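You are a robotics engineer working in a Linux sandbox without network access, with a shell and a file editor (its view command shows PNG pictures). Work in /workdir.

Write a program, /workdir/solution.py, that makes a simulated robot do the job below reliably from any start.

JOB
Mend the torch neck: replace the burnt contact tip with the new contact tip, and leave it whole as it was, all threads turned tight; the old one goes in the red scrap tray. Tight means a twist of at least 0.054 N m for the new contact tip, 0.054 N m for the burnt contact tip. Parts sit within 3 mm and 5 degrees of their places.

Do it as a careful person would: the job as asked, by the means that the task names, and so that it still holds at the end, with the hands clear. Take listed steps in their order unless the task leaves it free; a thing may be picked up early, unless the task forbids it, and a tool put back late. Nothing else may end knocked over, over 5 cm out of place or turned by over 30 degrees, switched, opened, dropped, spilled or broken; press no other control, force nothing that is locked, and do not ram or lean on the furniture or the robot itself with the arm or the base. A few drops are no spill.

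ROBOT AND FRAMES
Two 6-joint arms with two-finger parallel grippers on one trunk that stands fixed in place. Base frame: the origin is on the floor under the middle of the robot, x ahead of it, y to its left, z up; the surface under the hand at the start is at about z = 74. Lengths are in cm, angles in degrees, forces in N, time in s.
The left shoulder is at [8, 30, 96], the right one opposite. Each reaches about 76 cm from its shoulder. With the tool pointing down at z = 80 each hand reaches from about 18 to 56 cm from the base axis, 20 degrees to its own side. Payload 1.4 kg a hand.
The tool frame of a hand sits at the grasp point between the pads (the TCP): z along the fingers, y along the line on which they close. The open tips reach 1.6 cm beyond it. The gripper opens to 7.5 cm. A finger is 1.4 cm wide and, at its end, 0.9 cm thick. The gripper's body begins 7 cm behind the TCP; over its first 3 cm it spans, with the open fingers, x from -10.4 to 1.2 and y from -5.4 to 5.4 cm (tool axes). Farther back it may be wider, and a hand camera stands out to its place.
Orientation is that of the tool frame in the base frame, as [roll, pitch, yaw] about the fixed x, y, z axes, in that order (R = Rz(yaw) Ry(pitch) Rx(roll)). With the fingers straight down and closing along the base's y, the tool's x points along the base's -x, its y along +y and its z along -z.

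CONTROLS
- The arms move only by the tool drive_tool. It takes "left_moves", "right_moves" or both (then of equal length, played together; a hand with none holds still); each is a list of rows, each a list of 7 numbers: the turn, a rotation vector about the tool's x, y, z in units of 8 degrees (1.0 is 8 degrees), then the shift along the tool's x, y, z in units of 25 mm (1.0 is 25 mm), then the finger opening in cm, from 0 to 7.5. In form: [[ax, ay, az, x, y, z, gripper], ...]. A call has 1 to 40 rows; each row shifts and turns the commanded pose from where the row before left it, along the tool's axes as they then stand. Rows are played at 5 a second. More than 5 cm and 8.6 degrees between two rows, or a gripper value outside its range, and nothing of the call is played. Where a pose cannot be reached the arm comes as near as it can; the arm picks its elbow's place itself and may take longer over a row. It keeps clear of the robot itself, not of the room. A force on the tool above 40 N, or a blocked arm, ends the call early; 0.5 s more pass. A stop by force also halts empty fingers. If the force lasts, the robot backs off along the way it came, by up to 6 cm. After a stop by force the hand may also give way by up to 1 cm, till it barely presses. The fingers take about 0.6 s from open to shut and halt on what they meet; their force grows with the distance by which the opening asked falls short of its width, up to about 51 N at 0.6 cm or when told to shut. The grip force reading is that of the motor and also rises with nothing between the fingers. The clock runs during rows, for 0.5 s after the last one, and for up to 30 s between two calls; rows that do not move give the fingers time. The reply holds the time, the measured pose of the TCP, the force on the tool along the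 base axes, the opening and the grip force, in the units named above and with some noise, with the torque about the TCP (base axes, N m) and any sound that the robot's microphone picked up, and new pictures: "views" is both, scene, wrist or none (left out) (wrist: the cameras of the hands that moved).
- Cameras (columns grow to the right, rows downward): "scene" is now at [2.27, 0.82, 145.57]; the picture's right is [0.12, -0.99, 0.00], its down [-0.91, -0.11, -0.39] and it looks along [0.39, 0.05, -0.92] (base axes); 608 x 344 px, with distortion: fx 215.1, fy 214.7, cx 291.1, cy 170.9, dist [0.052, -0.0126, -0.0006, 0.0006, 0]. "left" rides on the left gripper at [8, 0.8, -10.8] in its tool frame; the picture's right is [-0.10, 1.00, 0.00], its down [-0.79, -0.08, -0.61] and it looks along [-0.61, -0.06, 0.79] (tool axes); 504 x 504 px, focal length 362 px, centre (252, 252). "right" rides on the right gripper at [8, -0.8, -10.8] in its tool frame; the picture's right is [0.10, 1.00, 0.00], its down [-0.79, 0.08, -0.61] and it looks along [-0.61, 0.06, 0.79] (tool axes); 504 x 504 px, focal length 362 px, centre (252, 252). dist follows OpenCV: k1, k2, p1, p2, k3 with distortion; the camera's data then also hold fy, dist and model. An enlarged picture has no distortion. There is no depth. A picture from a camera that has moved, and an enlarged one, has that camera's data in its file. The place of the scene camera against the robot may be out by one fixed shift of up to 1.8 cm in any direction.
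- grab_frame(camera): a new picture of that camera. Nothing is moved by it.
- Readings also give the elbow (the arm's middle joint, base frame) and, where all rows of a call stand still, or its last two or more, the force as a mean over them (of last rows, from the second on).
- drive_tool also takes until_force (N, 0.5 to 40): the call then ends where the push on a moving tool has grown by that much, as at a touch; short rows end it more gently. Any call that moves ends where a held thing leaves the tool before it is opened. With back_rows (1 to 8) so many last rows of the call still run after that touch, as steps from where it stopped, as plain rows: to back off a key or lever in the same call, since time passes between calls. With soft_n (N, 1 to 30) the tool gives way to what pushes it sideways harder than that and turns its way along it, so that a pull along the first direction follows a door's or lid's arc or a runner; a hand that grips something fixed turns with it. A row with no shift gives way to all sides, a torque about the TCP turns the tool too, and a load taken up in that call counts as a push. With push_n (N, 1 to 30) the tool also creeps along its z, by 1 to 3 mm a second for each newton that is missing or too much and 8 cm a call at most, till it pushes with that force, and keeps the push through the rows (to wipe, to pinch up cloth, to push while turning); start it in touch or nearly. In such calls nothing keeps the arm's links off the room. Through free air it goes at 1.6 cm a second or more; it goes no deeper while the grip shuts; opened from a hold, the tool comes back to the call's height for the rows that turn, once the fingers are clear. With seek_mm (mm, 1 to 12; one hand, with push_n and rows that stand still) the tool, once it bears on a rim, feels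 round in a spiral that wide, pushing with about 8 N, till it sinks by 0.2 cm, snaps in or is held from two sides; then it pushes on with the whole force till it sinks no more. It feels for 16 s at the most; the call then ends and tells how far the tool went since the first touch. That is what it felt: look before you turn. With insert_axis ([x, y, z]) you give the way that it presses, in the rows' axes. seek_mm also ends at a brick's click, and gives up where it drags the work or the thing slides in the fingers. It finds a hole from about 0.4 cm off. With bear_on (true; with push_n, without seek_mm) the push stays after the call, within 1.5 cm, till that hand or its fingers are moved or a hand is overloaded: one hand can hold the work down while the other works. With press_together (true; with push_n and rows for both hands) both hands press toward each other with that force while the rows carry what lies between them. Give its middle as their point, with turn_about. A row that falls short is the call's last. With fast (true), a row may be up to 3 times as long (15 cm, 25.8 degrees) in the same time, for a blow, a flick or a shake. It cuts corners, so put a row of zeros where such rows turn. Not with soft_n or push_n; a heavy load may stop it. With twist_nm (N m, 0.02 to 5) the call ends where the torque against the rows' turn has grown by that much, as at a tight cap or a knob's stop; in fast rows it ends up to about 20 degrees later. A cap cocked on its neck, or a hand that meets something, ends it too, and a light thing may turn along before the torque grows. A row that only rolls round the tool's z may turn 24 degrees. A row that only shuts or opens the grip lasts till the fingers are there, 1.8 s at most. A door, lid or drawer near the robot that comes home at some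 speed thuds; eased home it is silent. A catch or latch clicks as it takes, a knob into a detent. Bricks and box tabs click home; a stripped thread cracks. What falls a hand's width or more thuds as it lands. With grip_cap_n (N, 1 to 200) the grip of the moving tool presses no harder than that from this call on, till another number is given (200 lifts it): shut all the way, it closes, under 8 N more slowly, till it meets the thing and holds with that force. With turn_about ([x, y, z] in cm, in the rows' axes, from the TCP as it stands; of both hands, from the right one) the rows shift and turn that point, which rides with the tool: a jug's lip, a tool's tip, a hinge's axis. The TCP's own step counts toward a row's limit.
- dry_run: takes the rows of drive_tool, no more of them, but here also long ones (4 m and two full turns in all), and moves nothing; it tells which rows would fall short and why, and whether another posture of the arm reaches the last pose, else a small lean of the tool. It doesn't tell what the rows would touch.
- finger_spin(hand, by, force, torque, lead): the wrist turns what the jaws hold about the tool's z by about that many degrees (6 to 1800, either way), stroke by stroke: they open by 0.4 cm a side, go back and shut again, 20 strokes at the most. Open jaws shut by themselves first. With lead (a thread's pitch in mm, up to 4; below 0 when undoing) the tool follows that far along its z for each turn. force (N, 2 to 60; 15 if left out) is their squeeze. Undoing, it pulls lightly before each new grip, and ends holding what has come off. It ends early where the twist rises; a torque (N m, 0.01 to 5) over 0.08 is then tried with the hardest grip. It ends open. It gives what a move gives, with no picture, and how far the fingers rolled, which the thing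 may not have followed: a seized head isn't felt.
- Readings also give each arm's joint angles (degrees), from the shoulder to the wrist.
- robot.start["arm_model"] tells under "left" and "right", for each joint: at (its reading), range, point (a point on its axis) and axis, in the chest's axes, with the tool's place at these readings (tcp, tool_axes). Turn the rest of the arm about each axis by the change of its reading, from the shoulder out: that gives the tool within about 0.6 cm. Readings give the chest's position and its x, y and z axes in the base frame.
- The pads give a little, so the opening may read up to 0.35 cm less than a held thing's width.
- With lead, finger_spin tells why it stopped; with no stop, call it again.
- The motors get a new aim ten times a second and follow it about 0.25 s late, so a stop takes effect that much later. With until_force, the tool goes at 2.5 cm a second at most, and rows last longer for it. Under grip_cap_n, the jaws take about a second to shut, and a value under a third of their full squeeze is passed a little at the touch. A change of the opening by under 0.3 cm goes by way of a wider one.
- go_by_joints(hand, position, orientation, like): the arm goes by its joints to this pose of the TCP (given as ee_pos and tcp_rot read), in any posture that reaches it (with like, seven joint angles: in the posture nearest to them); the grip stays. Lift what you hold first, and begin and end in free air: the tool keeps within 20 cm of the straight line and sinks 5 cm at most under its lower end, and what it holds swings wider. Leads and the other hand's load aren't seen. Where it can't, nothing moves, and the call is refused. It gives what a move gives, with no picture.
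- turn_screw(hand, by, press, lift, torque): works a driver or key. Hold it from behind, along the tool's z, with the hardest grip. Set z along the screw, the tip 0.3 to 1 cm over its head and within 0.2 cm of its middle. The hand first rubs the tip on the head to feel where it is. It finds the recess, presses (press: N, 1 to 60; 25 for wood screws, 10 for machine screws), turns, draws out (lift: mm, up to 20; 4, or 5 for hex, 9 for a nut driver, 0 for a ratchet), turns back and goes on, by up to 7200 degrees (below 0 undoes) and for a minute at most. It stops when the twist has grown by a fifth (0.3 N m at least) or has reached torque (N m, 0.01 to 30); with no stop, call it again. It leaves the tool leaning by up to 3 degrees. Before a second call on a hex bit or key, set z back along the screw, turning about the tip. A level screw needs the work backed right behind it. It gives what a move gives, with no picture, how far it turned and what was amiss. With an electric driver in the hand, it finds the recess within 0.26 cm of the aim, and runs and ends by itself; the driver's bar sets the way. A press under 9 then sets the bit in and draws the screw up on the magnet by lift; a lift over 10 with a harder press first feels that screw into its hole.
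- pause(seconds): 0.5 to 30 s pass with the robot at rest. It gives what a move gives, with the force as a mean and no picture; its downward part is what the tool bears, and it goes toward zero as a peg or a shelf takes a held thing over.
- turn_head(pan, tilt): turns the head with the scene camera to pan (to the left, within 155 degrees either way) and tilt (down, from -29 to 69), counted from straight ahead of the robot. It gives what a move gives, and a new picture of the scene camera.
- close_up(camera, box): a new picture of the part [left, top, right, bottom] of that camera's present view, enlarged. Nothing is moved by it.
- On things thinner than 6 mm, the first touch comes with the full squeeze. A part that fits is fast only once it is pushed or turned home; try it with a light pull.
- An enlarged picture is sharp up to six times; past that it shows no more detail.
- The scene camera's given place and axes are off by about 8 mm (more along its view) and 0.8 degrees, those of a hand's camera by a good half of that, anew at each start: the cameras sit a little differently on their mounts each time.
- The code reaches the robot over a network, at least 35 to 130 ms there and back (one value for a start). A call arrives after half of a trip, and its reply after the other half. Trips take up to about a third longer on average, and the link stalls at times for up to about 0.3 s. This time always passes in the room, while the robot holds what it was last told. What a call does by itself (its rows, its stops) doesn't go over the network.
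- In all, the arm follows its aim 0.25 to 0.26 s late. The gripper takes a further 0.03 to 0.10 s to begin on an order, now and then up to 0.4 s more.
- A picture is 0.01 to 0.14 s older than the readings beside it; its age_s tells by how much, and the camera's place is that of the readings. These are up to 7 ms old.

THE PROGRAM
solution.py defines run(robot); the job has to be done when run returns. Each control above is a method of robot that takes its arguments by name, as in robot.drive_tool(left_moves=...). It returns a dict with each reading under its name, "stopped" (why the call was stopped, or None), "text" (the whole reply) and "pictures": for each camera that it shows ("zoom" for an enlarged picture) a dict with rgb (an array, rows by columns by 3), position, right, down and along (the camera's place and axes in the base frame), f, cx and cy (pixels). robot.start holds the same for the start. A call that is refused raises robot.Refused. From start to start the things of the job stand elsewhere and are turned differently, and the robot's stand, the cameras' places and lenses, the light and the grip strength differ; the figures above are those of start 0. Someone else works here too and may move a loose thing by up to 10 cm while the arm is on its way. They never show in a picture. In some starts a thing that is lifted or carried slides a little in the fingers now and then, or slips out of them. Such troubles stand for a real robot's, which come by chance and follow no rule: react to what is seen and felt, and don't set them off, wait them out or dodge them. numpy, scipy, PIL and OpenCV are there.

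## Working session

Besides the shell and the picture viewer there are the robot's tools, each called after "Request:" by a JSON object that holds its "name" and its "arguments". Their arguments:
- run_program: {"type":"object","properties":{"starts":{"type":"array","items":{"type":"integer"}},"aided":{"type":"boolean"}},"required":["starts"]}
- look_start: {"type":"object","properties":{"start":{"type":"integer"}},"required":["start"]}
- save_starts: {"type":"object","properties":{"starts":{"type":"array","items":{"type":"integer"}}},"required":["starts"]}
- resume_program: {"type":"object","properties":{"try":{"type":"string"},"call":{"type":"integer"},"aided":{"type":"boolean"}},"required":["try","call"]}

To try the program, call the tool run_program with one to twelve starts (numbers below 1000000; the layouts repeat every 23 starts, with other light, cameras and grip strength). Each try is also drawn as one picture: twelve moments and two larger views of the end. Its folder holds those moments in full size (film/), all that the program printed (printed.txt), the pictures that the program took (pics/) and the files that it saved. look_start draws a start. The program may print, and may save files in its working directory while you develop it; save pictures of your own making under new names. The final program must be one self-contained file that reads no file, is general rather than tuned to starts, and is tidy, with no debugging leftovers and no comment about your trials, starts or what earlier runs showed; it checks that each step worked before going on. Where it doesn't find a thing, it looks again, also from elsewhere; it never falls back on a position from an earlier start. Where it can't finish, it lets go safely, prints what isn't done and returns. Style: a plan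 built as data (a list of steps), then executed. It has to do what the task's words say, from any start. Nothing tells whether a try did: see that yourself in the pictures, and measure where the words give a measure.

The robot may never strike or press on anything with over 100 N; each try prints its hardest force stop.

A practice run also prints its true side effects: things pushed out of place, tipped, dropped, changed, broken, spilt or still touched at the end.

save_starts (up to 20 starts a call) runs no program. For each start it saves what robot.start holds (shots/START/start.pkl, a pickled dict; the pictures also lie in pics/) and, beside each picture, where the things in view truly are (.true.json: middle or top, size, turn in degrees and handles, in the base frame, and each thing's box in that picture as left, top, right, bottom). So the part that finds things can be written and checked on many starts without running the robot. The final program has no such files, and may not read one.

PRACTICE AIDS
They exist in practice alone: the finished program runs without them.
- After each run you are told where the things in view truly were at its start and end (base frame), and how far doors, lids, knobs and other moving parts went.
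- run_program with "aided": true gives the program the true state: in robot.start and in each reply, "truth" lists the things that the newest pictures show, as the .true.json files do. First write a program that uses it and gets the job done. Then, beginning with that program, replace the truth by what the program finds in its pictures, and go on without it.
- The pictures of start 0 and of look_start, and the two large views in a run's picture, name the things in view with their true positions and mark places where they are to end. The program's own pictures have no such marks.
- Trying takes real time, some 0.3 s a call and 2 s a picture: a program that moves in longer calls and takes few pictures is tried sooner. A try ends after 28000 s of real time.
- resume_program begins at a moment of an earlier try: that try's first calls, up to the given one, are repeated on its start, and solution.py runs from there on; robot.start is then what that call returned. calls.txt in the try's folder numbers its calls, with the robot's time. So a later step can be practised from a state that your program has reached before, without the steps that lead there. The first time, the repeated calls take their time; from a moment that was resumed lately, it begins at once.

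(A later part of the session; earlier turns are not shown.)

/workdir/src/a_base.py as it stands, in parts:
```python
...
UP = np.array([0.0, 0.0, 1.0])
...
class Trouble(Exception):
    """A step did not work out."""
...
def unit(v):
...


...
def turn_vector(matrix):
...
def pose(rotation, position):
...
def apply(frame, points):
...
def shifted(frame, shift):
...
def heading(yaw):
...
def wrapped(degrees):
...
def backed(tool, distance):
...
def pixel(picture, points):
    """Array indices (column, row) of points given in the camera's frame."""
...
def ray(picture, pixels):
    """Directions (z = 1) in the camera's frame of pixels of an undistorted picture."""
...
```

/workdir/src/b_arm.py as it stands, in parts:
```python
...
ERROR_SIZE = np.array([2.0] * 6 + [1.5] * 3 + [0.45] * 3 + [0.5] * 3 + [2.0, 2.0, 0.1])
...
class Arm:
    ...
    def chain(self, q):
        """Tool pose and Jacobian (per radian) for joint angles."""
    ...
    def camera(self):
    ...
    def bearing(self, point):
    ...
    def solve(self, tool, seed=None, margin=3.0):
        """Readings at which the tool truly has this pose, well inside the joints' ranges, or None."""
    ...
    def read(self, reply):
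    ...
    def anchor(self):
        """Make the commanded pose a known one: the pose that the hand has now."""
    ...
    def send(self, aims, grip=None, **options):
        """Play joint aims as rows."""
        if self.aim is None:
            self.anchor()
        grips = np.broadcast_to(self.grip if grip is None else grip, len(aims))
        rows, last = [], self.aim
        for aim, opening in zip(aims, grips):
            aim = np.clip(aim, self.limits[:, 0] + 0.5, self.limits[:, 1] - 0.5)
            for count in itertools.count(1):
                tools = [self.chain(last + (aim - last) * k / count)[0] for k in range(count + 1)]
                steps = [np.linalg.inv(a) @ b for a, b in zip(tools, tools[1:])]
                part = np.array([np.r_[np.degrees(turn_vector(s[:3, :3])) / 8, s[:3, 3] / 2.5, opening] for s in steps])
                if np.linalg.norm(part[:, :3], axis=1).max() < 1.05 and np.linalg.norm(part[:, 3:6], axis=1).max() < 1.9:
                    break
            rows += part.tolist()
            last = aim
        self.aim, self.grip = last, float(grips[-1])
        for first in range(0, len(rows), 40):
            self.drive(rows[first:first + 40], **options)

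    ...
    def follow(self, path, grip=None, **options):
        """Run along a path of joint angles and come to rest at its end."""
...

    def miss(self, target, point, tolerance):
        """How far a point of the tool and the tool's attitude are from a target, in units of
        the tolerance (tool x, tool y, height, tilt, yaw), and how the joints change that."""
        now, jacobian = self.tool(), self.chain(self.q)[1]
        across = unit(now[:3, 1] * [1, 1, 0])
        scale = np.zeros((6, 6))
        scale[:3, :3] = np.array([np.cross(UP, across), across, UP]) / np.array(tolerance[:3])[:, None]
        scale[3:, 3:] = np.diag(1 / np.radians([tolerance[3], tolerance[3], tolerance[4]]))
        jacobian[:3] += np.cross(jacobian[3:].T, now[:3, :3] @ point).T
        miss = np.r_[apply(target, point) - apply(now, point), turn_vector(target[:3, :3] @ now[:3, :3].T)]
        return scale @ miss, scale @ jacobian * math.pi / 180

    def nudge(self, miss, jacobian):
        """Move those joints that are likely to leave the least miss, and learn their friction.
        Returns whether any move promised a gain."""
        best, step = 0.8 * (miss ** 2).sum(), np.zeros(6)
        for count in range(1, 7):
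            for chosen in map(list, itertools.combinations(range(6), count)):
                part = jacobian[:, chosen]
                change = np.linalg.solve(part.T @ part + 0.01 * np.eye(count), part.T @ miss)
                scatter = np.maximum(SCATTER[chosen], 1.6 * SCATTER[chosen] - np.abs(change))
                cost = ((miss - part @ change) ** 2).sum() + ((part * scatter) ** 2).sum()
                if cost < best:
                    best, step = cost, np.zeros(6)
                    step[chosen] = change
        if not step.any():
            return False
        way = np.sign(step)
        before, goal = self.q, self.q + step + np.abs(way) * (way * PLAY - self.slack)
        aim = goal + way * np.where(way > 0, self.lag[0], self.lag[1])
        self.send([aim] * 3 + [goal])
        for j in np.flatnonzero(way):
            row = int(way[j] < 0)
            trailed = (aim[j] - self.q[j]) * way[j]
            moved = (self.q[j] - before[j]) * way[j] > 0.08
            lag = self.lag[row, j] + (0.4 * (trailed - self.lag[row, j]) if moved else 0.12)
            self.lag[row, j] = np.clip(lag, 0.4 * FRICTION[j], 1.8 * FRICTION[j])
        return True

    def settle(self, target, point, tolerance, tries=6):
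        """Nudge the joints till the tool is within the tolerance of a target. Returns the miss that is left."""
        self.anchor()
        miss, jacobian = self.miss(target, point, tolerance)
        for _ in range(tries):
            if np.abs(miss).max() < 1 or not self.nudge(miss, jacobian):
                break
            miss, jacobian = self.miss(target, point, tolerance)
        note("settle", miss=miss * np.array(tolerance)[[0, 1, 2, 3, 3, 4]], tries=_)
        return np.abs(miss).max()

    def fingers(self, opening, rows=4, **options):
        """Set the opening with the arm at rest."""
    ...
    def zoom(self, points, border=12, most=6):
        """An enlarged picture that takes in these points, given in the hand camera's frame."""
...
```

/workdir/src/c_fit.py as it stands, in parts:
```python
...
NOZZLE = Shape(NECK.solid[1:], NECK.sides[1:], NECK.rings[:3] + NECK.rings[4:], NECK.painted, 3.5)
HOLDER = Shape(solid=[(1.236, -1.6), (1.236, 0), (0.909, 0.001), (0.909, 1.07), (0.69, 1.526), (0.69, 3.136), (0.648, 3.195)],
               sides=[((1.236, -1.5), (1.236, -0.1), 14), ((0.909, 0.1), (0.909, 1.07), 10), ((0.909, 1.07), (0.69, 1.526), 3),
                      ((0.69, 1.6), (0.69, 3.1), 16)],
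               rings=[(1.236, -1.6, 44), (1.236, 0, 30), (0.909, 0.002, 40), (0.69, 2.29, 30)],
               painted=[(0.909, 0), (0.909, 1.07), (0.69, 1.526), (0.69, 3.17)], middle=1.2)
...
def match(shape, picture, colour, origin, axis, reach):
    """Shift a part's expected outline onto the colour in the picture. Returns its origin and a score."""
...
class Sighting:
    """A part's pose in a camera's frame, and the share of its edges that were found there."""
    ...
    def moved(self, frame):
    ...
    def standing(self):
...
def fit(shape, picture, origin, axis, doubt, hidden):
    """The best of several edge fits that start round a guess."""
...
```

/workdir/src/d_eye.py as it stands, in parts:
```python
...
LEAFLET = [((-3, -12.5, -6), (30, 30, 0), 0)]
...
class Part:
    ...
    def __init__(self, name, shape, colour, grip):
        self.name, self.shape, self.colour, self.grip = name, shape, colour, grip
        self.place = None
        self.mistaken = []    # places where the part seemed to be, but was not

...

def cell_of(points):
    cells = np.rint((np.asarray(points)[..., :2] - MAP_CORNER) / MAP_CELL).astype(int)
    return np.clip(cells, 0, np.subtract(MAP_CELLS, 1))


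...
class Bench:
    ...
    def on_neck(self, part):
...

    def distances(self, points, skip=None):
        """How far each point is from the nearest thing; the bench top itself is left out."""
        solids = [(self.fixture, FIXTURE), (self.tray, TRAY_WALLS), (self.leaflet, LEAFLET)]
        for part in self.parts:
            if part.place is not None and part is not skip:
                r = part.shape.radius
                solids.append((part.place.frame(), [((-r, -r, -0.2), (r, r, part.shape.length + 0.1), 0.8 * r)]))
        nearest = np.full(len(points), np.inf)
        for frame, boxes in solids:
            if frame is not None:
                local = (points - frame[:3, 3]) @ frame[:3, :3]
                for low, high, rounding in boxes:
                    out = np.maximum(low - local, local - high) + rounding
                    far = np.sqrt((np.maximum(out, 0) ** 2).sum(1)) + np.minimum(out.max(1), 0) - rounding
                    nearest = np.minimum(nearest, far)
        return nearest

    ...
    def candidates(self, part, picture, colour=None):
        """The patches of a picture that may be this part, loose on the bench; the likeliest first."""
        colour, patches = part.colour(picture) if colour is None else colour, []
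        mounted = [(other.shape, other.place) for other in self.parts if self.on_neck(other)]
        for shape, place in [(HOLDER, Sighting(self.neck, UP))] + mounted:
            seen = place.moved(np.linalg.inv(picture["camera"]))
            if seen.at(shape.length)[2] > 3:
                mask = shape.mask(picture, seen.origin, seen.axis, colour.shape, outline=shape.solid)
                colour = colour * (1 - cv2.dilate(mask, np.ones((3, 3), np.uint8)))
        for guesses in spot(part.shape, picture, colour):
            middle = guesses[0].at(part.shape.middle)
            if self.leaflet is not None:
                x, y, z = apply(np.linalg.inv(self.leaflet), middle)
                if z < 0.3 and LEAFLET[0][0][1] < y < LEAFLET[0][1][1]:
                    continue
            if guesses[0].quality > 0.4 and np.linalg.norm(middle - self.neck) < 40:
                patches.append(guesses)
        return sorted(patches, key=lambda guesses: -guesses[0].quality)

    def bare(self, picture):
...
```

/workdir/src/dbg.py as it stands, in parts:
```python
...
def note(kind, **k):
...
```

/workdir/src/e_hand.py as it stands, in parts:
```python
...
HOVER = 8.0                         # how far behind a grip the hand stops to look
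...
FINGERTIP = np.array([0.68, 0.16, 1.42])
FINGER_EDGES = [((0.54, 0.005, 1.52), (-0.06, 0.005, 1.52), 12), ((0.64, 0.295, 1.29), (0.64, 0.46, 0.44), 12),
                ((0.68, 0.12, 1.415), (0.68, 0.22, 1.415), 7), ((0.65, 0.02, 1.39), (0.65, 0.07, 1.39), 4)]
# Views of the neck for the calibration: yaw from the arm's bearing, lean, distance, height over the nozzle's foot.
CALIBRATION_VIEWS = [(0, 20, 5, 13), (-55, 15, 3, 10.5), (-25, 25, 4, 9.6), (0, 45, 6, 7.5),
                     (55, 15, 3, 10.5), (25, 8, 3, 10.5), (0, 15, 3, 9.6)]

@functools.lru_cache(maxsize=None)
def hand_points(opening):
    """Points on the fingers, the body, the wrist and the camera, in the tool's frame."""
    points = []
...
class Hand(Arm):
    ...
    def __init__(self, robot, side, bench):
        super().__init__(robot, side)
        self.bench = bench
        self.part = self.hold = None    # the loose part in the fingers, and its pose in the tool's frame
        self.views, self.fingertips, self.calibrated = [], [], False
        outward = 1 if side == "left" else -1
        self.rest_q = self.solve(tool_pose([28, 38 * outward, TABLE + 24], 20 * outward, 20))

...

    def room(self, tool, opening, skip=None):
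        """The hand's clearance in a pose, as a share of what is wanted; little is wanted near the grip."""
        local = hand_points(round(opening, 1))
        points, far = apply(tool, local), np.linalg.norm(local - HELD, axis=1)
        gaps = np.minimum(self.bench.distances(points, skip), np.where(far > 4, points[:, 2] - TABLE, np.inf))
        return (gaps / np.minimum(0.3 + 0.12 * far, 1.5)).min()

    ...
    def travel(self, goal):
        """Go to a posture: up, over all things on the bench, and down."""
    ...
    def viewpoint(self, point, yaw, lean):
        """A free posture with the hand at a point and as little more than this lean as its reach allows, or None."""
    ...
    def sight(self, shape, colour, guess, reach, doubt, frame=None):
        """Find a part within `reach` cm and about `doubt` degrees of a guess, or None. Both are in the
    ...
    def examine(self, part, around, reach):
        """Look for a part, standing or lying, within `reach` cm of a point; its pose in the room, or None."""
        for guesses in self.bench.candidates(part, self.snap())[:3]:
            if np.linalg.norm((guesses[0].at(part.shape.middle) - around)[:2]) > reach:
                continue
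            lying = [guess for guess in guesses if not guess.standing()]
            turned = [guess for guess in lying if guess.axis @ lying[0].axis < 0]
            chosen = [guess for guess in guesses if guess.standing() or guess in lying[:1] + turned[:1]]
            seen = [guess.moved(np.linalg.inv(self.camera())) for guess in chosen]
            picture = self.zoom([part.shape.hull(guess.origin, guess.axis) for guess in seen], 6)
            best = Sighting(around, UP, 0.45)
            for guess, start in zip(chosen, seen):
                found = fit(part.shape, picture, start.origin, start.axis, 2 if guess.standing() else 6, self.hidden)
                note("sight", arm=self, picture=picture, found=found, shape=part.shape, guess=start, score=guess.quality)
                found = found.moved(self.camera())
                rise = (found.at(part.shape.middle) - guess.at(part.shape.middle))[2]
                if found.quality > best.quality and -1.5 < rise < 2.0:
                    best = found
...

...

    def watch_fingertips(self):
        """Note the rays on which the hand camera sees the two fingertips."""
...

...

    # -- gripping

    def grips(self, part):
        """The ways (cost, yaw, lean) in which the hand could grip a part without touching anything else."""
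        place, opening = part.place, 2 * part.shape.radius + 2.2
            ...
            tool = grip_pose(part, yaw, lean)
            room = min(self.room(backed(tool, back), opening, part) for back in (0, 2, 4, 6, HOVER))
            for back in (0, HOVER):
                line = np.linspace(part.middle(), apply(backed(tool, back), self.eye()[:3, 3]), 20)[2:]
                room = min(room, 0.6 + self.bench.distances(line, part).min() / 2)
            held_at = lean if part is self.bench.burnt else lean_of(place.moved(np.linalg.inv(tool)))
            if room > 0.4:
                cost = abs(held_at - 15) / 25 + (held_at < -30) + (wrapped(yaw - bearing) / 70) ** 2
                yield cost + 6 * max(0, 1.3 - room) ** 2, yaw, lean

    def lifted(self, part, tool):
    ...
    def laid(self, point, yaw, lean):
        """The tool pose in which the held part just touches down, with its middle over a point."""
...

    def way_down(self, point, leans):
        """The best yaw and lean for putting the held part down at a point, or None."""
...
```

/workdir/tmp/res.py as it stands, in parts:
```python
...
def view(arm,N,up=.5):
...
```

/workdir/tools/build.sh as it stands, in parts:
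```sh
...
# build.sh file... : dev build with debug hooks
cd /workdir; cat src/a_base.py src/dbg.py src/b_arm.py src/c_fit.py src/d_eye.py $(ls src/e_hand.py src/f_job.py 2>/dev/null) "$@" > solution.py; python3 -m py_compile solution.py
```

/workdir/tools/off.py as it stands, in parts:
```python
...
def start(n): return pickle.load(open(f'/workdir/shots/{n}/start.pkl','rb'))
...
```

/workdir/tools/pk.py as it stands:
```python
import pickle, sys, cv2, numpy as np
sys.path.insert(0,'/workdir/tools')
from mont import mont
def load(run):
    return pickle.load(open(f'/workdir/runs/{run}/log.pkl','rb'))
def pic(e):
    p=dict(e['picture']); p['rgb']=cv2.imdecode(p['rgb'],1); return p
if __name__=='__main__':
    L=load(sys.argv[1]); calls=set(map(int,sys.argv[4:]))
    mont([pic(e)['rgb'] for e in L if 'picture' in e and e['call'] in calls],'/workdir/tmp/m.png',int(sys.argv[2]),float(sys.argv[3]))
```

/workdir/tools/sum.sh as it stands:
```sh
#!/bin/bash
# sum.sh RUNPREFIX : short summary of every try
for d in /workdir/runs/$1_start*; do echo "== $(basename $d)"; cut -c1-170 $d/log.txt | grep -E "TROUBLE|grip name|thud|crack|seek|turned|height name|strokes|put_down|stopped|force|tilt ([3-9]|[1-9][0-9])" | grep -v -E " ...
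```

```bash
cd /workdir; tools/sum.sh 027 | cut -c1-150 | head -190
```

```text
== 027_start23
#34 t46 grip name=nozzle hand=right yaw=0 lean=22 cost=1.17
#57 t82 put_down point=[34.4  -9.34 74.  ] way=(34.71812107275854, 21.034940502154868) bare=6.795348644256592
#70 t113 strokes lean=15 low=-59.83603005172779 high=60.16396994827221
#195 t380 grip name=new tip hand=right yaw=-15 lean=45 cost=3.52
#198 t391 TROUBLE what=the new tip is not where it seemed to be
#206 t405 TROUBLE what=there is no way to grip the new tip where it is
#210 t410 grip name=new tip hand=right yaw=-62 lean=-28 cost=7.19
#213 t420 TROUBLE what=the new tip is not where it seemed to be
#217 t425 TROUBLE what=a place is out of the right arm's reach
#219 t430 TROUBLE what=there is no way to grip the new tip where it is
#223 t434 TROUBLE what=there is no way to grip the new tip where it is
#230 t447 grip name=new tip hand=right yaw=0 lean=15 cost=0.62
#256 t505 seek foot=[0.09 0.03 3.03] force=[-1.1  0.9  3. ]
#257 t511 turned foot=[ 0.38 -0.23  3.01] force=[-0.7 -0.4  0. ]
#269 t546 seek foot=[ 0.06 -0.15  3.03] force=[0.3 0.  1.9]
#270 t552 turned foot=[ 0.53 -0.25  3.03] force=[0.4 0.5 2.3]
#282 t586 seek foot=[ 0.06 -0.03  3.02] force=[ 0.1 -0.9  2.3]
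#283 t592 turned foot=[ 0.48 -0.13  3.02] force=[0.6 1.3 2.4]
#287 t602 TROUBLE what=the new tip does not take the thread
#292 t610 put_down point=[33.21 -2.38 74.  ] way=(44.076361642618075, 14.972629695222494) bare=5.75
== 027_start24
#34 t47 grip name=nozzle hand=right yaw=0 lean=22 cost=1.15
#52 t78 put_down point=[35.55 -9.49 74.  ] way=(36.57164699353288, 21.931650040588455) bare=7.899223327636719
#65 t112 strokes lean=22 low=-59.74945677220413 high=60.250543227795866
#196 t394 TROUBLE what=a place is out of the right arm's reach
#199 t399 TROUBLE what=a place is out of the right arm's reach
#201 t402 TROUBLE what=a place is out of the right arm's reach
#201 t402 TROUBLE what=a place is out of the right arm's reach
#203 t404 TROUBLE what=a place is out of the right arm's reach
#203 t404 TROUBLE what=a place is out of the right arm's reach
#205 t406 TROUBLE what=a place is out of the right arm's reach
#205 t406 TROUBLE what=a place is out of the right arm's reach
#207 t409 TROUBLE what=a place is out of the right arm's reach
#207 t409 TROUBLE what=a place is out of the right arm's reach
#209 t411 TROUBLE what=a place is out of the right arm's reach
#209 t411 grip name=new tip hand=right yaw=-30 lean=15 cost=0.18
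#209 t411 put_down point=[30.99 -2.51 74.  ] way=(48.650458639383494, 22.01307743603055) bare=7.59844970703125
== 027_start25
#34 t48 grip name=nozzle hand=left yaw=0 lean=22 cost=1.29
#56 t84 put_down point=[32.83  8.1  74.  ] way=(-40.28848576249781, 21.760523249710694) bare=7.496124267578125
#69 t116 strokes lean=15 low=-60.185529594979414 high=59.81447040502059
#203 t410 grip name=new tip hand=left yaw=75 lean=45 cost=2.35
#230 t473 seek foot=[0.2  0.19 2.85] force=[-2.1  0.5  2.6]
#231 t479 turned foot=[ 0.11 -0.06  2.71] force=[0.1 0.6 1.7]
#239 t488 height name=new tip height=2.8606149324081516 plain=[-0.03 -0.    2.79]
#244 t502 strokes lean=15 low=-60.185529594979414 high=59.81447040502059
#333 t756 height name=new tip height=2.4075069608175683 plain=[-0.03  0.01  2.46]
#338 t768 grip name=nozzle hand=left yaw=0 lean=15 cost=0.0
#383 t835 height name=nozzle height=0.029120525232340766 plain=[0.07 0.08 0.  ]
== 027_start26
#34 t48 grip name=nozzle hand=left yaw=0 lean=15 cost=1.22
#52 t79 put_down point=[32.53 19.94 74.  ] way=(-21.167859636851386, 14.529964230881887) bare=6.25
#65 t115 strokes lean=15 low=-60.16284355623755 high=59.83715644376245
#193 t403 grip name=new tip hand=left yaw=-15 lean=38 cost=1.13
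#221   TRUE new contact tip [44.9, 7.1, 89.7] tilt 6 yaw -84.0
#222 t469 seek foot=[ 0.18 -0.06  3.13] force=[-1.6  0.4  3. ]
#223 t476 turned foot=[-0.03 -0.24  2.72] force=[-0.8 -0.7 -2.5]
#230 t483 height name=new tip height=2.848568995996186 plain=[-0.   -0.14  2.74]
#235 t497 strokes lean=15 low=-60.16284355623755 high=59.83715644376245
#329 t761 height name=new tip height=2.357767607225594 plain=[-0.11  0.    2.42]
#334 t773 grip name=nozzle hand=left yaw=0 lean=15 cost=0.0
#352   TRUE gas nozzle [32.6, 19.6, 84.4] tilt 3 yaw -83.0
#385 t849 height name=nozzle height=-0.017227199808263594 plain=[0.03 0.05 0.01]
== 027_start28
#34 t50 grip name=nozzle hand=right yaw=0 lean=22 cost=1.18
#56 t87 put_down point=[36.35 -1.12 74.  ] way=(44.233195353567766, 22.02490713847161) bare=6.0
#69 t123 strokes lean=15 low=-59.824056084610355 high=60.175943915389645
#186   TRUE burnt contact tip [35.1, 15.8, 86.5] tilt 7 yaw -10.0
#188   TRUE burnt contact tip [34.7, 17.2, 86.2] tilt 7 yaw -8.0
#190   TRUE burnt contact tip [34.7, 17.4, 81.0] tilt 7 yaw -8.0
#192   TRUE burnt contact tip [34.7, 17.4, 81.2] tilt 7 yaw -8.0
#193   TRUE burnt contact tip [35.1, 17.4, 76.8] tilt 7 yaw -9.0
#200 t423 grip name=new tip hand=right yaw=0 lean=15 cost=0.0
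#232 t492 seek foot=[0.01 0.1  2.72] force=[-0.3 -0.3  1.7]
#233 t499 turned foot=[ 0.17 -0.14  2.66] force=[-1.7 -1.1 -0.9]
#241 t507 height name=new tip height=2.865798996521872 plain=[0.   0.02 2.86]
#246 t521 strokes lean=15 low=-59.824056084610355 high=60.175943915389645
#338 t784 height name=new tip height=2.3363922339385654 plain=[-0.06  0.1   2.39]
#343 t796 grip name=nozzle hand=right yaw=15 lean=15 cost=0.05
#385 t862 height name=nozzle height=-0.05510028797197042 plain=[-0.1   0.1   0.01]
== 027_start30
#34 t46 grip name=nozzle hand=right yaw=0 lean=15 cost=1.0
#55 t79 put_down point=[29.87 -7.25 74.  ] way=(117.4126350167809, 14.29562986589097) bare=6.04689884185791
#68 t114 strokes lean=15 low=-59.77975308113487 high=60.22024691886513
#199 t399 grip name=new tip hand=right yaw=15 lean=15 cost=0.05
#228 t462 seek foot=[-0.19 -0.    3.11] force=[-0.4 -0.3  3.2]
#229 t468 turned foot=[0.48 0.02 3.09] force=[0.  0.2 1.8]
#244 t507 seek foot=[-0.09  0.2   2.8 ] force=[ 0.   0.8 -0.4]
#245 t513 turned foot=[-0.06  0.05  2.72] force=[ 0.8 -0.1  2.4]
#252 t520 height name=new tip height=3.012281741540943 plain=[-0.02 -0.    2.88]
#257 t532 strokes lean=15 low=-59.77975308113487 high=60.22024691886513
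#347 t784 height name=new tip height=2.3633960707177666 plain=[-0.05  0.09  2.4 ]
#352 t795 grip name=nozzle hand=right yaw=-15 lean=30 cost=0.79
#399 t862 height name=nozzle height=-0.016767209690885965 plain=[ 0.    0.06 -0.01]
== 027_start32
#34 t46 grip name=nozzle hand=right yaw=0 lean=22 cost=1.37
#55 t80 put_down point=[32.44 -1.74 74.  ] way=(47.618781129857794, 21.229296203995933) bare=7.59844970703125
#68 t110 strokes lean=15 low=-59.8187070912599 high=60.181292908740105
#192   TRUE burnt contact tip [34.9, 16.1, 85.9] tilt 8 yaw -5.0
#194   TRUE burnt contact tip [34.9, 17.2, 85.7] tilt 6 yaw -4.0
#196   TRUE burnt contact tip [35.0, 17.4, 80.5] tilt 7 yaw -4.0
#199   TRUE burnt contact tip [35.0, 17.5, 76.5] tilt 7 yaw -3.0
#206 t407 grip name=new tip hand=right yaw=15 lean=52 cost=4.22
#235 t471 seek foot=[0.04 0.22 2.88] force=[ 2.4  1.6 -1.8]
#236 t477 turned foot=[ 0.1  -0.26  2.98] force=[0.2 1.  0.5]
#244 t485 height name=new tip height=2.859042333007463 plain=[-0.01 -0.03  2.95]
#249 t500 strokes lean=15 low=-59.8187070912599 high=60.181292908740105
#350 t766 height name=new tip height=2.328681297498716 plain=[0.01 0.05 2.44]
#355 t778 grip name=nozzle hand=right yaw=0 lean=15 cost=0.0
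#399 t843 height name=nozzle height=0.0052372501241790825 plain=[-0.06  0.1   0.02]
== 027_start33
#34 t48 grip name=nozzle hand=right yaw=-15 lean=15 cost=1.05
#52 t80 put_down point=[35.59 -5.02 74.  ] way=(39.958834717770806, 14.664380689761392) bare=6.291473865509033
#65 t112 strokes lean=15 low=-59.840052028413204 high=60.159947971586796
#180   TRUE burnt contact tip [50.3, 7.9, 86.0] tilt 14 yaw -64.0
#182   TRUE burnt contact tip [51.1, 9.4, 86.5] tilt 15 yaw -63.0
#184   TRUE burnt contact tip [50.9, 9.3, 80.8] tilt 14 yaw -64.0
#187   TRUE burnt contact tip [51.2, 9.5, 76.6] tilt 14 yaw -64.0
#191   TRUE burnt contact tip [49.8, 8.4, 75.0] tilt 90 yaw -50.0
#195 t409 grip name=new tip hand=right yaw=0 lean=45 cost=2.88
#223 t476 seek foot=[-0.04  0.28  2.83] force=[ 0.6 -0.3  0.6]
#224 t483 turned foot=[ 0.1  -0.25  2.89] force=[-0.8  0.5  3.3]
#231 t490 height name=new tip height=2.843118991560357 plain=[ 0.05 -0.04  2.93]
#236 t504 strokes lean=15 low=-59.840052028413204 high=60.159947971586796
#326 t764 height name=new tip height=2.350799942744371 plain=[-0.04  0.09  2.41]
#331 t776 grip name=nozzle hand=right yaw=0 lean=15 cost=0.0
#369 t839 TROUBLE what=the nozzle does not snap on
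#403 t881 height name=nozzle height=-0.02623974721986433 plain=[-0.06  0.13 -0.03]
== 027_start34
#34 t45 grip name=nozzle hand=left yaw=0 lean=22 cost=1.28
#55 t79 put_down point=[25.81  8.59 74.  ] way=(-63.31076145188482, 22.42179267605397) bare=5.79534912109375
#68 t112 strokes lean=15 low=-60.256681483863595 high=59.743318516136405
#178 t355 TROUBLE what=the left arm stopped: out of reach
#182 t360 TROUBLE what=the left arm stopped: out of reach
#186 t366 TROUBLE what=the left arm stopped: out of reach
#190 t372 TROUBLE what=the left arm stopped: out of reach
#194   TRUE burnt contact tip [24.7, 26.5, 88.6] tilt 3 yaw -117.0
#194 t378 TROUBLE what=the left arm stopped: out of reach
#198   TRUE burnt contact tip [24.3, 26.6, 89.0] tilt 4 yaw -117.0
#198 t384 TROUBLE what=the left arm stopped: out of reach
#199   TRUE burnt contact tip [24.6, 26.5, 89.0] tilt 3 yaw -117.0
#201   TRUE burnt contact tip [24.3, 26.6, 92.1] tilt 3 yaw -117.0
#201 t389 grip name=new tip hand=left yaw=0 lean=15 cost=0.0
#201 t389 put_down point=[40.94  0.57 74.  ] way=(-10.601530785387482, 14.249190880111929) bare=4.695349216461182
== 027_start36
#34 t48 grip name=nozzle hand=right yaw=0 lean=15 cost=1.16
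#56 t84 put_down point=[ 31.18 -13.03  74.  ] way=(108.6800121179908, 14.78568506105224) bare=5.944573879241943
#57   TRUE gas nozzle [35.2, -19.9, 75.3] tilt 90 yaw 24.0
#57 !! drive_tool stopped in row 27 (right hand): the held thing left the tool; the commanded pose is now the measured one ['stopped in row 27 (right 
#57 t98 TROUBLE what=the right arm stopped: stopped in row 27 (right hand): the held thing left the tool; the commanded pose is now the measured one
#72 t128 strokes lean=15 low=-59.809235623955296 high=60.19076437604471
#217 t454 TROUBLE what=the new tip is not to be seen
#239 t502 TROUBLE what=the new tip is not to be seen
#261 t550 TROUBLE what=the new tip is not to be seen
#283 t598 TROUBLE what=the new tip is not to be seen
#305 t645 TROUBLE what=the new tip is not to be seen
#327 t693 TROUBLE what=the new tip is not to be seen
== 027_start37
#34 t46 grip name=nozzle hand=left yaw=0 lean=15 cost=1.23
#52 t76 put_down point=[30.19 19.1  74.  ] way=(-25.03314875790222, 14.772140229936483) bare=7.592248439788818
#65 t109 strokes lean=15 low=-60.22416930593672 high=59.77583069406328
#186   TRUE burnt contact tip [30.6, 4.0, 80.8] tilt 6 yaw -58.0
#196 t392 grip name=new tip hand=left yaw=-15 lean=15 cost=1.33
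#225 t457 seek foot=[0.   0.03 2.77] force=[-0.4  0.4  1.4]
#226 t463 turned foot=[-0.04 -0.15  2.73] force=[ 2.7 -0.4  3.1]
#233 t470 height name=new tip height=2.8776311283523883 plain=[ 0.07 -0.05  2.91]
#238 t482 strokes lean=15 low=-60.22416930593672 high=59.77583069406328
#347 t760 height name=new tip height=2.3646703675653216 plain=[-0.11  0.04  2.44]
#352 t772 grip name=nozzle hand=left yaw=0 lean=15 cost=0.0
#360 t788 TROUBLE what=the left arm stopped: out of reach
#368 t799 grip name=nozzle hand=left yaw=0 lean=15 cost=0.0
#376 t815 TROUBLE what=the left arm stopped: out of reach
#384 t826 grip name=nozzle hand=left yaw=0 lean=15 cost=0.0
#392 t843 TROUBLE what=the left arm stopped: out of reach
#400 t854 grip name=nozzle hand=left yaw=0 lean=15 cost=0.0
#408 t871 TROUBLE what=the left arm stopped: out of reach
#416 t882 grip name=nozzle hand=left yaw=0 lean=15 cost=0.0
#424 t898 TROUBLE what=the left arm stopped: out of reach
#432 t909 grip name=nozzle hand=left yaw=0 lean=15 cost=0.0
#440 t925 TROUBLE what=the left arm stopped: out of reach
== 027_start38
#34 t47 grip name=nozzle hand=right yaw=-15 lean=15 cost=1.23
#51 t76 put_down point=[ 33.26 -14.31  74.  ] way=(59.25565980001952, 15.219640534477303) bare=6.192248821258545
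#64 t107 strokes lean=15 low=-59.86656101913074 high=60.13343898086926
#192 t387 grip name=new tip hand=right yaw=30 lean=45 cost=1.38
#207   TRUE new contact tip [43.6, -17.9, 76.1] tilt 3 yaw -88.0
#208   TRUE new contact tip [43.7, -17.9, 78.2] tilt 3 yaw -88.0
#209   TRUE new contact tip [41.4, -20.6, 81.7] tilt 3 yaw -88.0
#221 t450 seek foot=[-0.04  0.25  2.83] force=[1.5 0.3 0.6]
```

```bash
cd /workdir; mkdir -p bak; cp -r src bak/src_c4; cat > tools/sub.py <<'E'
def sub(name, old, new):
    p='/workdir/src/'+name; s=open(p).read()
    assert s.count(old)==1, (name, s.count(old), old[:70])
    open(p,'w').write(s.replace(old,new))
def between(name, a, b, new):
    p='/workdir/src/'+name; s=open(p).read()
    assert s.count(a)==1, (name, s.count(a), a)
    i=s.index(a); j=s.index(b,i+1) if b else len(s)
    open(p,'w').write(s[:i]+new+s[j:])
E
cat > tmp/e1.py <<'E'
import sys;sys.path.insert(0,'/workdir/tools')
from sub import *
# ---- arm
between('b_arm.py','    def miss(self, target','    def nudge','''    def shoulder_way(self, point):
        """How a point of the tool moves when the shoulder alone raises it by 1 cm, and the joints' turn for that."""
        tool, jacobian = self.chain(self.q)
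        way = jacobian[:3, 1] + np.cross(jacobian[3:, 1], tool[:3, :3] @ point)
        return way / way[2], np.eye(6)[1] * math.degrees(1 / way[2])

    def bob(self, point, level):
        """Bring a point of the tool to a level by the shoulder alone; friction keeps the other joints still."""
        self.anchor()
        step = self.shoulder_way(point)[1] * (level - apply(self.tool(), point)[2])
        self.follow([self.q + step * share for share in np.linspace(0.2, 1, 5)])

    def miss(self, target, point, tolerance, way=UP):
        """How far a point of the tool and the tool's attitude are from a target, in units of the tolerance
        (tool x, tool y, height, tilt, yaw), and how the joints change that. A miss along `way` is one of height."""
        now, jacobian = self.tool(), self.chain(self.q)[1]
        across = unit(now[:3, 1] * [1, 1, 0])
        scale = np.zeros((6, 6))
        scale[:3, :3] = np.array([np.cross(UP, across), across, UP]) / np.array(tolerance[:3])[:, None]
        scale[:2, 2] = -scale[:2, :2] @ way[:2]
        scale[3:, 3:] = np.diag(1 / np.radians([tolerance[3], tolerance[3], tolerance[4]]))
        jacobian[:3] += np.cross(jacobian[3:].T, now[:3, :3] @ point).T
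        miss = np.r_[apply(target, point) - apply(now, point), turn_vector(target[:3, :3] @ now[:3, :3].T)]
        return scale @ miss, scale @ jacobian * math.pi / 180

''')
sub('b_arm.py','def settle(self, target, point, tolerance, tries=6):','def settle(self, target, point, tolerance, tries=6, way=UP):')
sub('b_arm.py','''        self.anchor()
        miss, jacobian = self.miss(target, point, tolerance)''','''        self.anchor()
        miss, jacobian = self.miss(target, point, tolerance, way)''')
sub('b_arm.py','''                break
            miss, jacobian = self.miss(target, point, tolerance)''','''                break
            miss, jacobian = self.miss(target, point, tolerance, way)''')
# ---- bench
between('d_eye.py','        self.mistaken = []','def cell_of','''        self.likely = []        # places at which the head sees something like the part
        self.doubted = False    # whether it has been reached for in vain
        self.tried = []         # the grips of those tries
        self.taken_from = None

    def middle(self):
        return self.place.at(self.shape.middle)


''')
sub('d_eye.py','def distances(self, points, skip=None):','def distances(self, points, skip=()):')
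sub('d_eye.py','part is not skip:','part not in skip:')
sub('d_eye.py','''            if self.leaflet is not None:
                x, y, z = apply(np.linalg.inv(self.leaflet), middle)
                if z < 0.3 and LEAFLET[0][0][1] < y < LEAFLET[0][1][1]:
                    continue
            if guesses[0].quality > 0.4 and np.linalg.norm(middle - self.neck) < 40:
                patches.append(guesses)
        return sorted(patches, key=lambda guesses: -guesses[0].quality)
''','''            if guesses[0].quality > 0.4 and np.linalg.norm(middle - self.neck) < 40 and not self.drawn(picture, middle):
                patches.append(guesses)
        return sorted(patches, key=lambda guesses: -guesses[0].quality)

    def drawn(self, picture, point):
        """Whether what seems to lie at a point is a drawing in the leaflet."""
        if self.leaflet is None:
            return False
        eye, end = apply(np.linalg.inv(self.leaflet), [picture["camera"][:3, 3], point])
        if end[2] > 0.3 or eye[2] < 1:
            return False
        return LEAFLET[0][0][1] < (eye + (end - eye) * eye[2] / (eye[2] - end[2]))[1] < LEAFLET[0][1][1]
''')
# ---- hand
between('e_hand.py','CALIBRATION_VIEWS = [','\n\n@functools','''CALIBRATION_VIEWS = [(0, 20, 5, 13), (-55, 15, 3, 10.5), (-75, 45, 6, 7.5), (-25, 25, 4, 9.6), (0, 45, 6, 7.5),
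                     (75, 45, 6, 7.5), (55, 15, 3, 10.5), (25, 8, 3, 10.5), (0, 15, 3, 9.6)]
''')
sub('e_hand.py','self.views, self.fingertips, self.calibrated = [], [], False','self.calibrated = False')
sub('e_hand.py','def room(self, tool, opening, skip=None):','def room(self, tool, opening, skip=()):')
between('e_hand.py','    def watch_fingertips','    # -- gripping','''    def watch_fingertip(self, side, evidence):
        """Add to the evidence of where the hand camera sees a fingertip of the open hand; what lies behind it
        changes from view to view. Returns the fingertip in the tool's frame, the ray to it, and the evidence."""
        in_tool = pose(np.diag([1, side, 1]), [0, side * 3.74, 0])
        finger = np.linalg.inv(self.mount) @ in_tool
        picture = self.zoom(apply(finger, FINGERTIP), most=4.5)
        down, right = np.gradient(cv2.GaussianBlur(picture["rgb"].astype(np.float32), (0, 0), 1.1), axis=(0, 1))
        size = len(down)
        for a, b, count in FINGER_EDGES:
            points = pixel(picture, apply(finger, np.linspace(a, b, count))) - pixel(picture, apply(finger, FINGERTIP))
            x, y = unit(points[-1] - points[0]).tolist()
            edge = np.linalg.norm(down * x - right * y, axis=2) - np.linalg.norm(right * x + down * y, axis=2)
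            edge = np.pad(np.log1p(np.maximum(edge, 0) / 2), size)
            evidence += sum(edge[row:row + size, column:column + size] for column, row in np.rint(points).astype(int) + size)
        at = np.unravel_index(np.argmax(evidence), evidence.shape)
        note("fingertip", side_=side, at=at, top=evidence.max())
        return apply(in_tool, FINGERTIP), ray(picture, at[::-1]), evidence

    def fit_errors(self, views, fingertips, shape):
        """Fit the arm's errors to its views of the upright neck and of its own fingertips.
        Returns by how many times their usual error each view and the worse fingertip miss."""
        def misses(errors):
            eye, out = self.eye(errors), []
            for q, slack, seen in views:
                found = seen.moved(self.tool(q, slack, errors) @ eye)
                out.append((found.at(shape.middle) - self.bench.neck - shape.middle * UP) / 0.08)
                out.append(np.degrees(found.axis[:2]) / (0.3 if shape is NOZZLE else 1.0))
            for end, direction, _ in fingertips:
                end = apply(np.linalg.inv(eye), end)
                out.append((end[:2] - direction[:2] * end[2]) / 0.015)
            return np.concatenate(out + [errors / ERROR_SIZE])
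        result = least_squares(misses, np.zeros(len(ERROR_SIZE)), loss="soft_l1", f_scale=2.0, max_nfev=40)
        self.errors, left = result.x, np.abs(result.fun[:-len(ERROR_SIZE)])
        note("calibrate", errors=result.x, rest=result.fun[:-len(result.x)])
        return left[:-4].reshape(-1, 5).max(1), left[-4:].max()

    def calibrate(self):
        """Look at the neck from all sides, to learn where the hand and its camera truly are."""
        neck = self.bench.neck
        shape, colour = (NOZZLE, copper) if self.bench.on_neck(self.bench.nozzle) else (HOLDER, brass)
        views, misses, finger_miss = [], np.zeros(0), 0
        fingertips = [(None, None, 0)] * 2
        self.errors = np.zeros(len(ERROR_SIZE))
        self.fingers(7.5)
        for offset, lean, distance, height in [None] * 0 + CALIBRATION_VIEWS:
            yaw = self.bearing(neck) + offset
            point = neck + UP * (height if views else max(height, 13)) - distance * heading(yaw)
            goal = self.viewpoint(point, yaw, lean)
            if goal is None:
                continue
            if not views:
                fingertips = [self.watch_fingertip(side, known[2]) for side, known in zip((-1, 1), fingertips)]
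            self.travel(goal)
            if len(views) < 4 or finger_miss > 4:
                fingertips = [self.watch_fingertip(side, known[2]) for side, known in zip((-1, 1), fingertips)]
            seen = self.sight(shape, colour, Sighting(neck, UP), 2.5 if views else 7, 8)
            if seen is not None:
                views.append((self.q, self.slack, seen.moved(np.linalg.inv(self.camera()))))
                misses, finger_miss = self.fit_errors(views, fingertips, shape)
        if (misses < 3).sum() < 4 or finger_miss > 8:
            raise Trouble("the %s hand's views of the neck and of its fingers don't agree" % self.side)
        self.calibrated = True

'''.replace('[None] * 0 + ',''))
sub('e_hand.py','''    def grips(self, part):
        """The ways (cost, yaw, lean) in which the hand could grip a part without touching anything else."""''','''    def grips(self, part, skip):
        """The ways (cost, yaw, lean) in which the hand could grip a part and touch nothing but the parts in `skip`."""''')
sub('e_hand.py','opening, part) for back in (0, 2, 4, 6, HOVER))','opening, skip) for back in (0, 2, 4, 6, HOVER))')
sub('e_hand.py','self.bench.distances(line, part)','self.bench.distances(line, skip)')
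sub('e_hand.py','''                cost = abs(held_at - 15) / 25 + (held_at < -30) + (wrapped(yaw - bearing) / 70) ** 2
''','''                cost = abs(held_at - 15) / 25 + (held_at < -30) + (wrapped(yaw - bearing) / 70) ** 2
                cost += 2 * sum(hand is self and abs(wrapped(yaw - y)) < 20 and abs(lean - l) < 10 for hand, y, l in part.tried)
''')
sub('e_hand.py','''                found = fit(part.shape, picture, start.origin, start.axis, 2 if guess.standing() else 6, self.hidden)
''','''                origin = match(part.shape, picture, colour, start.origin, start.axis, 1.0)[0]
                found = fit(part.shape, picture, origin, start.axis, 2 if guess.standing() else 6, self.hidden)
''')
sub('e_hand.py','''            best = Sighting(around, UP, 0.45)
''','''            colour, best = part.colour(picture), Sighting(around, UP, 0.45)
''')
between('e_hand.py','    def way_down',None,'''    def way_down(self, point, leans, rise=5, aside=0):
        """The best yaw and lean for putting the held part down at a point from `rise` cm over it, or None.
        The yaw is to be about `aside` degrees off the arm's bearing."""
        choices = itertools.product(range(-90, 91, 15), leans)
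        for offset, lean in sorted(choices, key=lambda choice: abs(abs(choice[0]) - aside) + 2 * abs(choice[1] - leans[0])):
            yaw = self.bearing(point) + offset
            tool = self.laid(point, yaw, lean)
            tools = [tool, shifted(tool, 5 * UP), shifted(tool, rise * UP), backed(tool, 5), backed(tool, rise)]
            if all(self.room(t, self.opening + 2) > 0.9 and self.solve(t) is not None for t in tools):
                return yaw, lean
        return None
''')
E
python3 tmp/e1.py; grep -h "opening" runs/027_start2*/printed.txt | head -3; python3 - <<'E'
import sys;sys.path.insert(0,'/workdir/tools')
from pk import *
for n in (23,24,25,26):
    L=load(f'027_start{n}');o=[e['opening'] for e in L if e['kind']=='sight' and e['opening']>7];print(np.mean(o),np.std(o))
E
grep -h "touch foot" runs/027_start*/log.txt | cut -c1-80
```

```text
7.490000000000001 8.881784197001252e-16
7.480000000000002 1.7763568394002505e-15
7.509999999999999 8.881784197001252e-16
7.5 0.0
#254 t487 touch foot=[ 0.02 -0.1   3.02] force=[ 1.3  0.2 -0.2]
#267 t528 touch foot=[-0.04 -0.19  3.03] force=[-0.1  0.2 -0.8]
#280 t568 touch foot=[-0.08 -0.06  3.03] force=[0.2 0.4 0.1]
#228 t454 touch foot=[ 0.01 -0.    3.1 ] force=[ 0.7 -1.2 -1.3]
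#220 t451 touch foot=[-0.02  0.22  3.18] force=[-0.2 -0.4  0.7]
#230 t474 touch foot=[-0.03  0.15  2.76] force=[-0.1 -0.4 -0.4]
#226 t444 touch foot=[-0.2  -0.19  3.12] force=[0.2 0.1 0.1]
#242 t488 touch foot=[-0.04 -0.13  3.09] force=[ 0.1  0.6 -0.9]
#233 t452 touch foot=[ 0.05 -0.05  2.89] force=[-0.3 -0.3  1. ]
#221 t458 touch foot=[-0.06  0.06  2.86] force=[-0.4  0.1  0.1]
#223 t438 touch foot=[-0.05  0.2   3.11] force=[ 0.9 -0.1  0.9]
#219 t431 touch foot=[0.11 0.05 3.12] force=[-0.8  0.3 -0.7]
```

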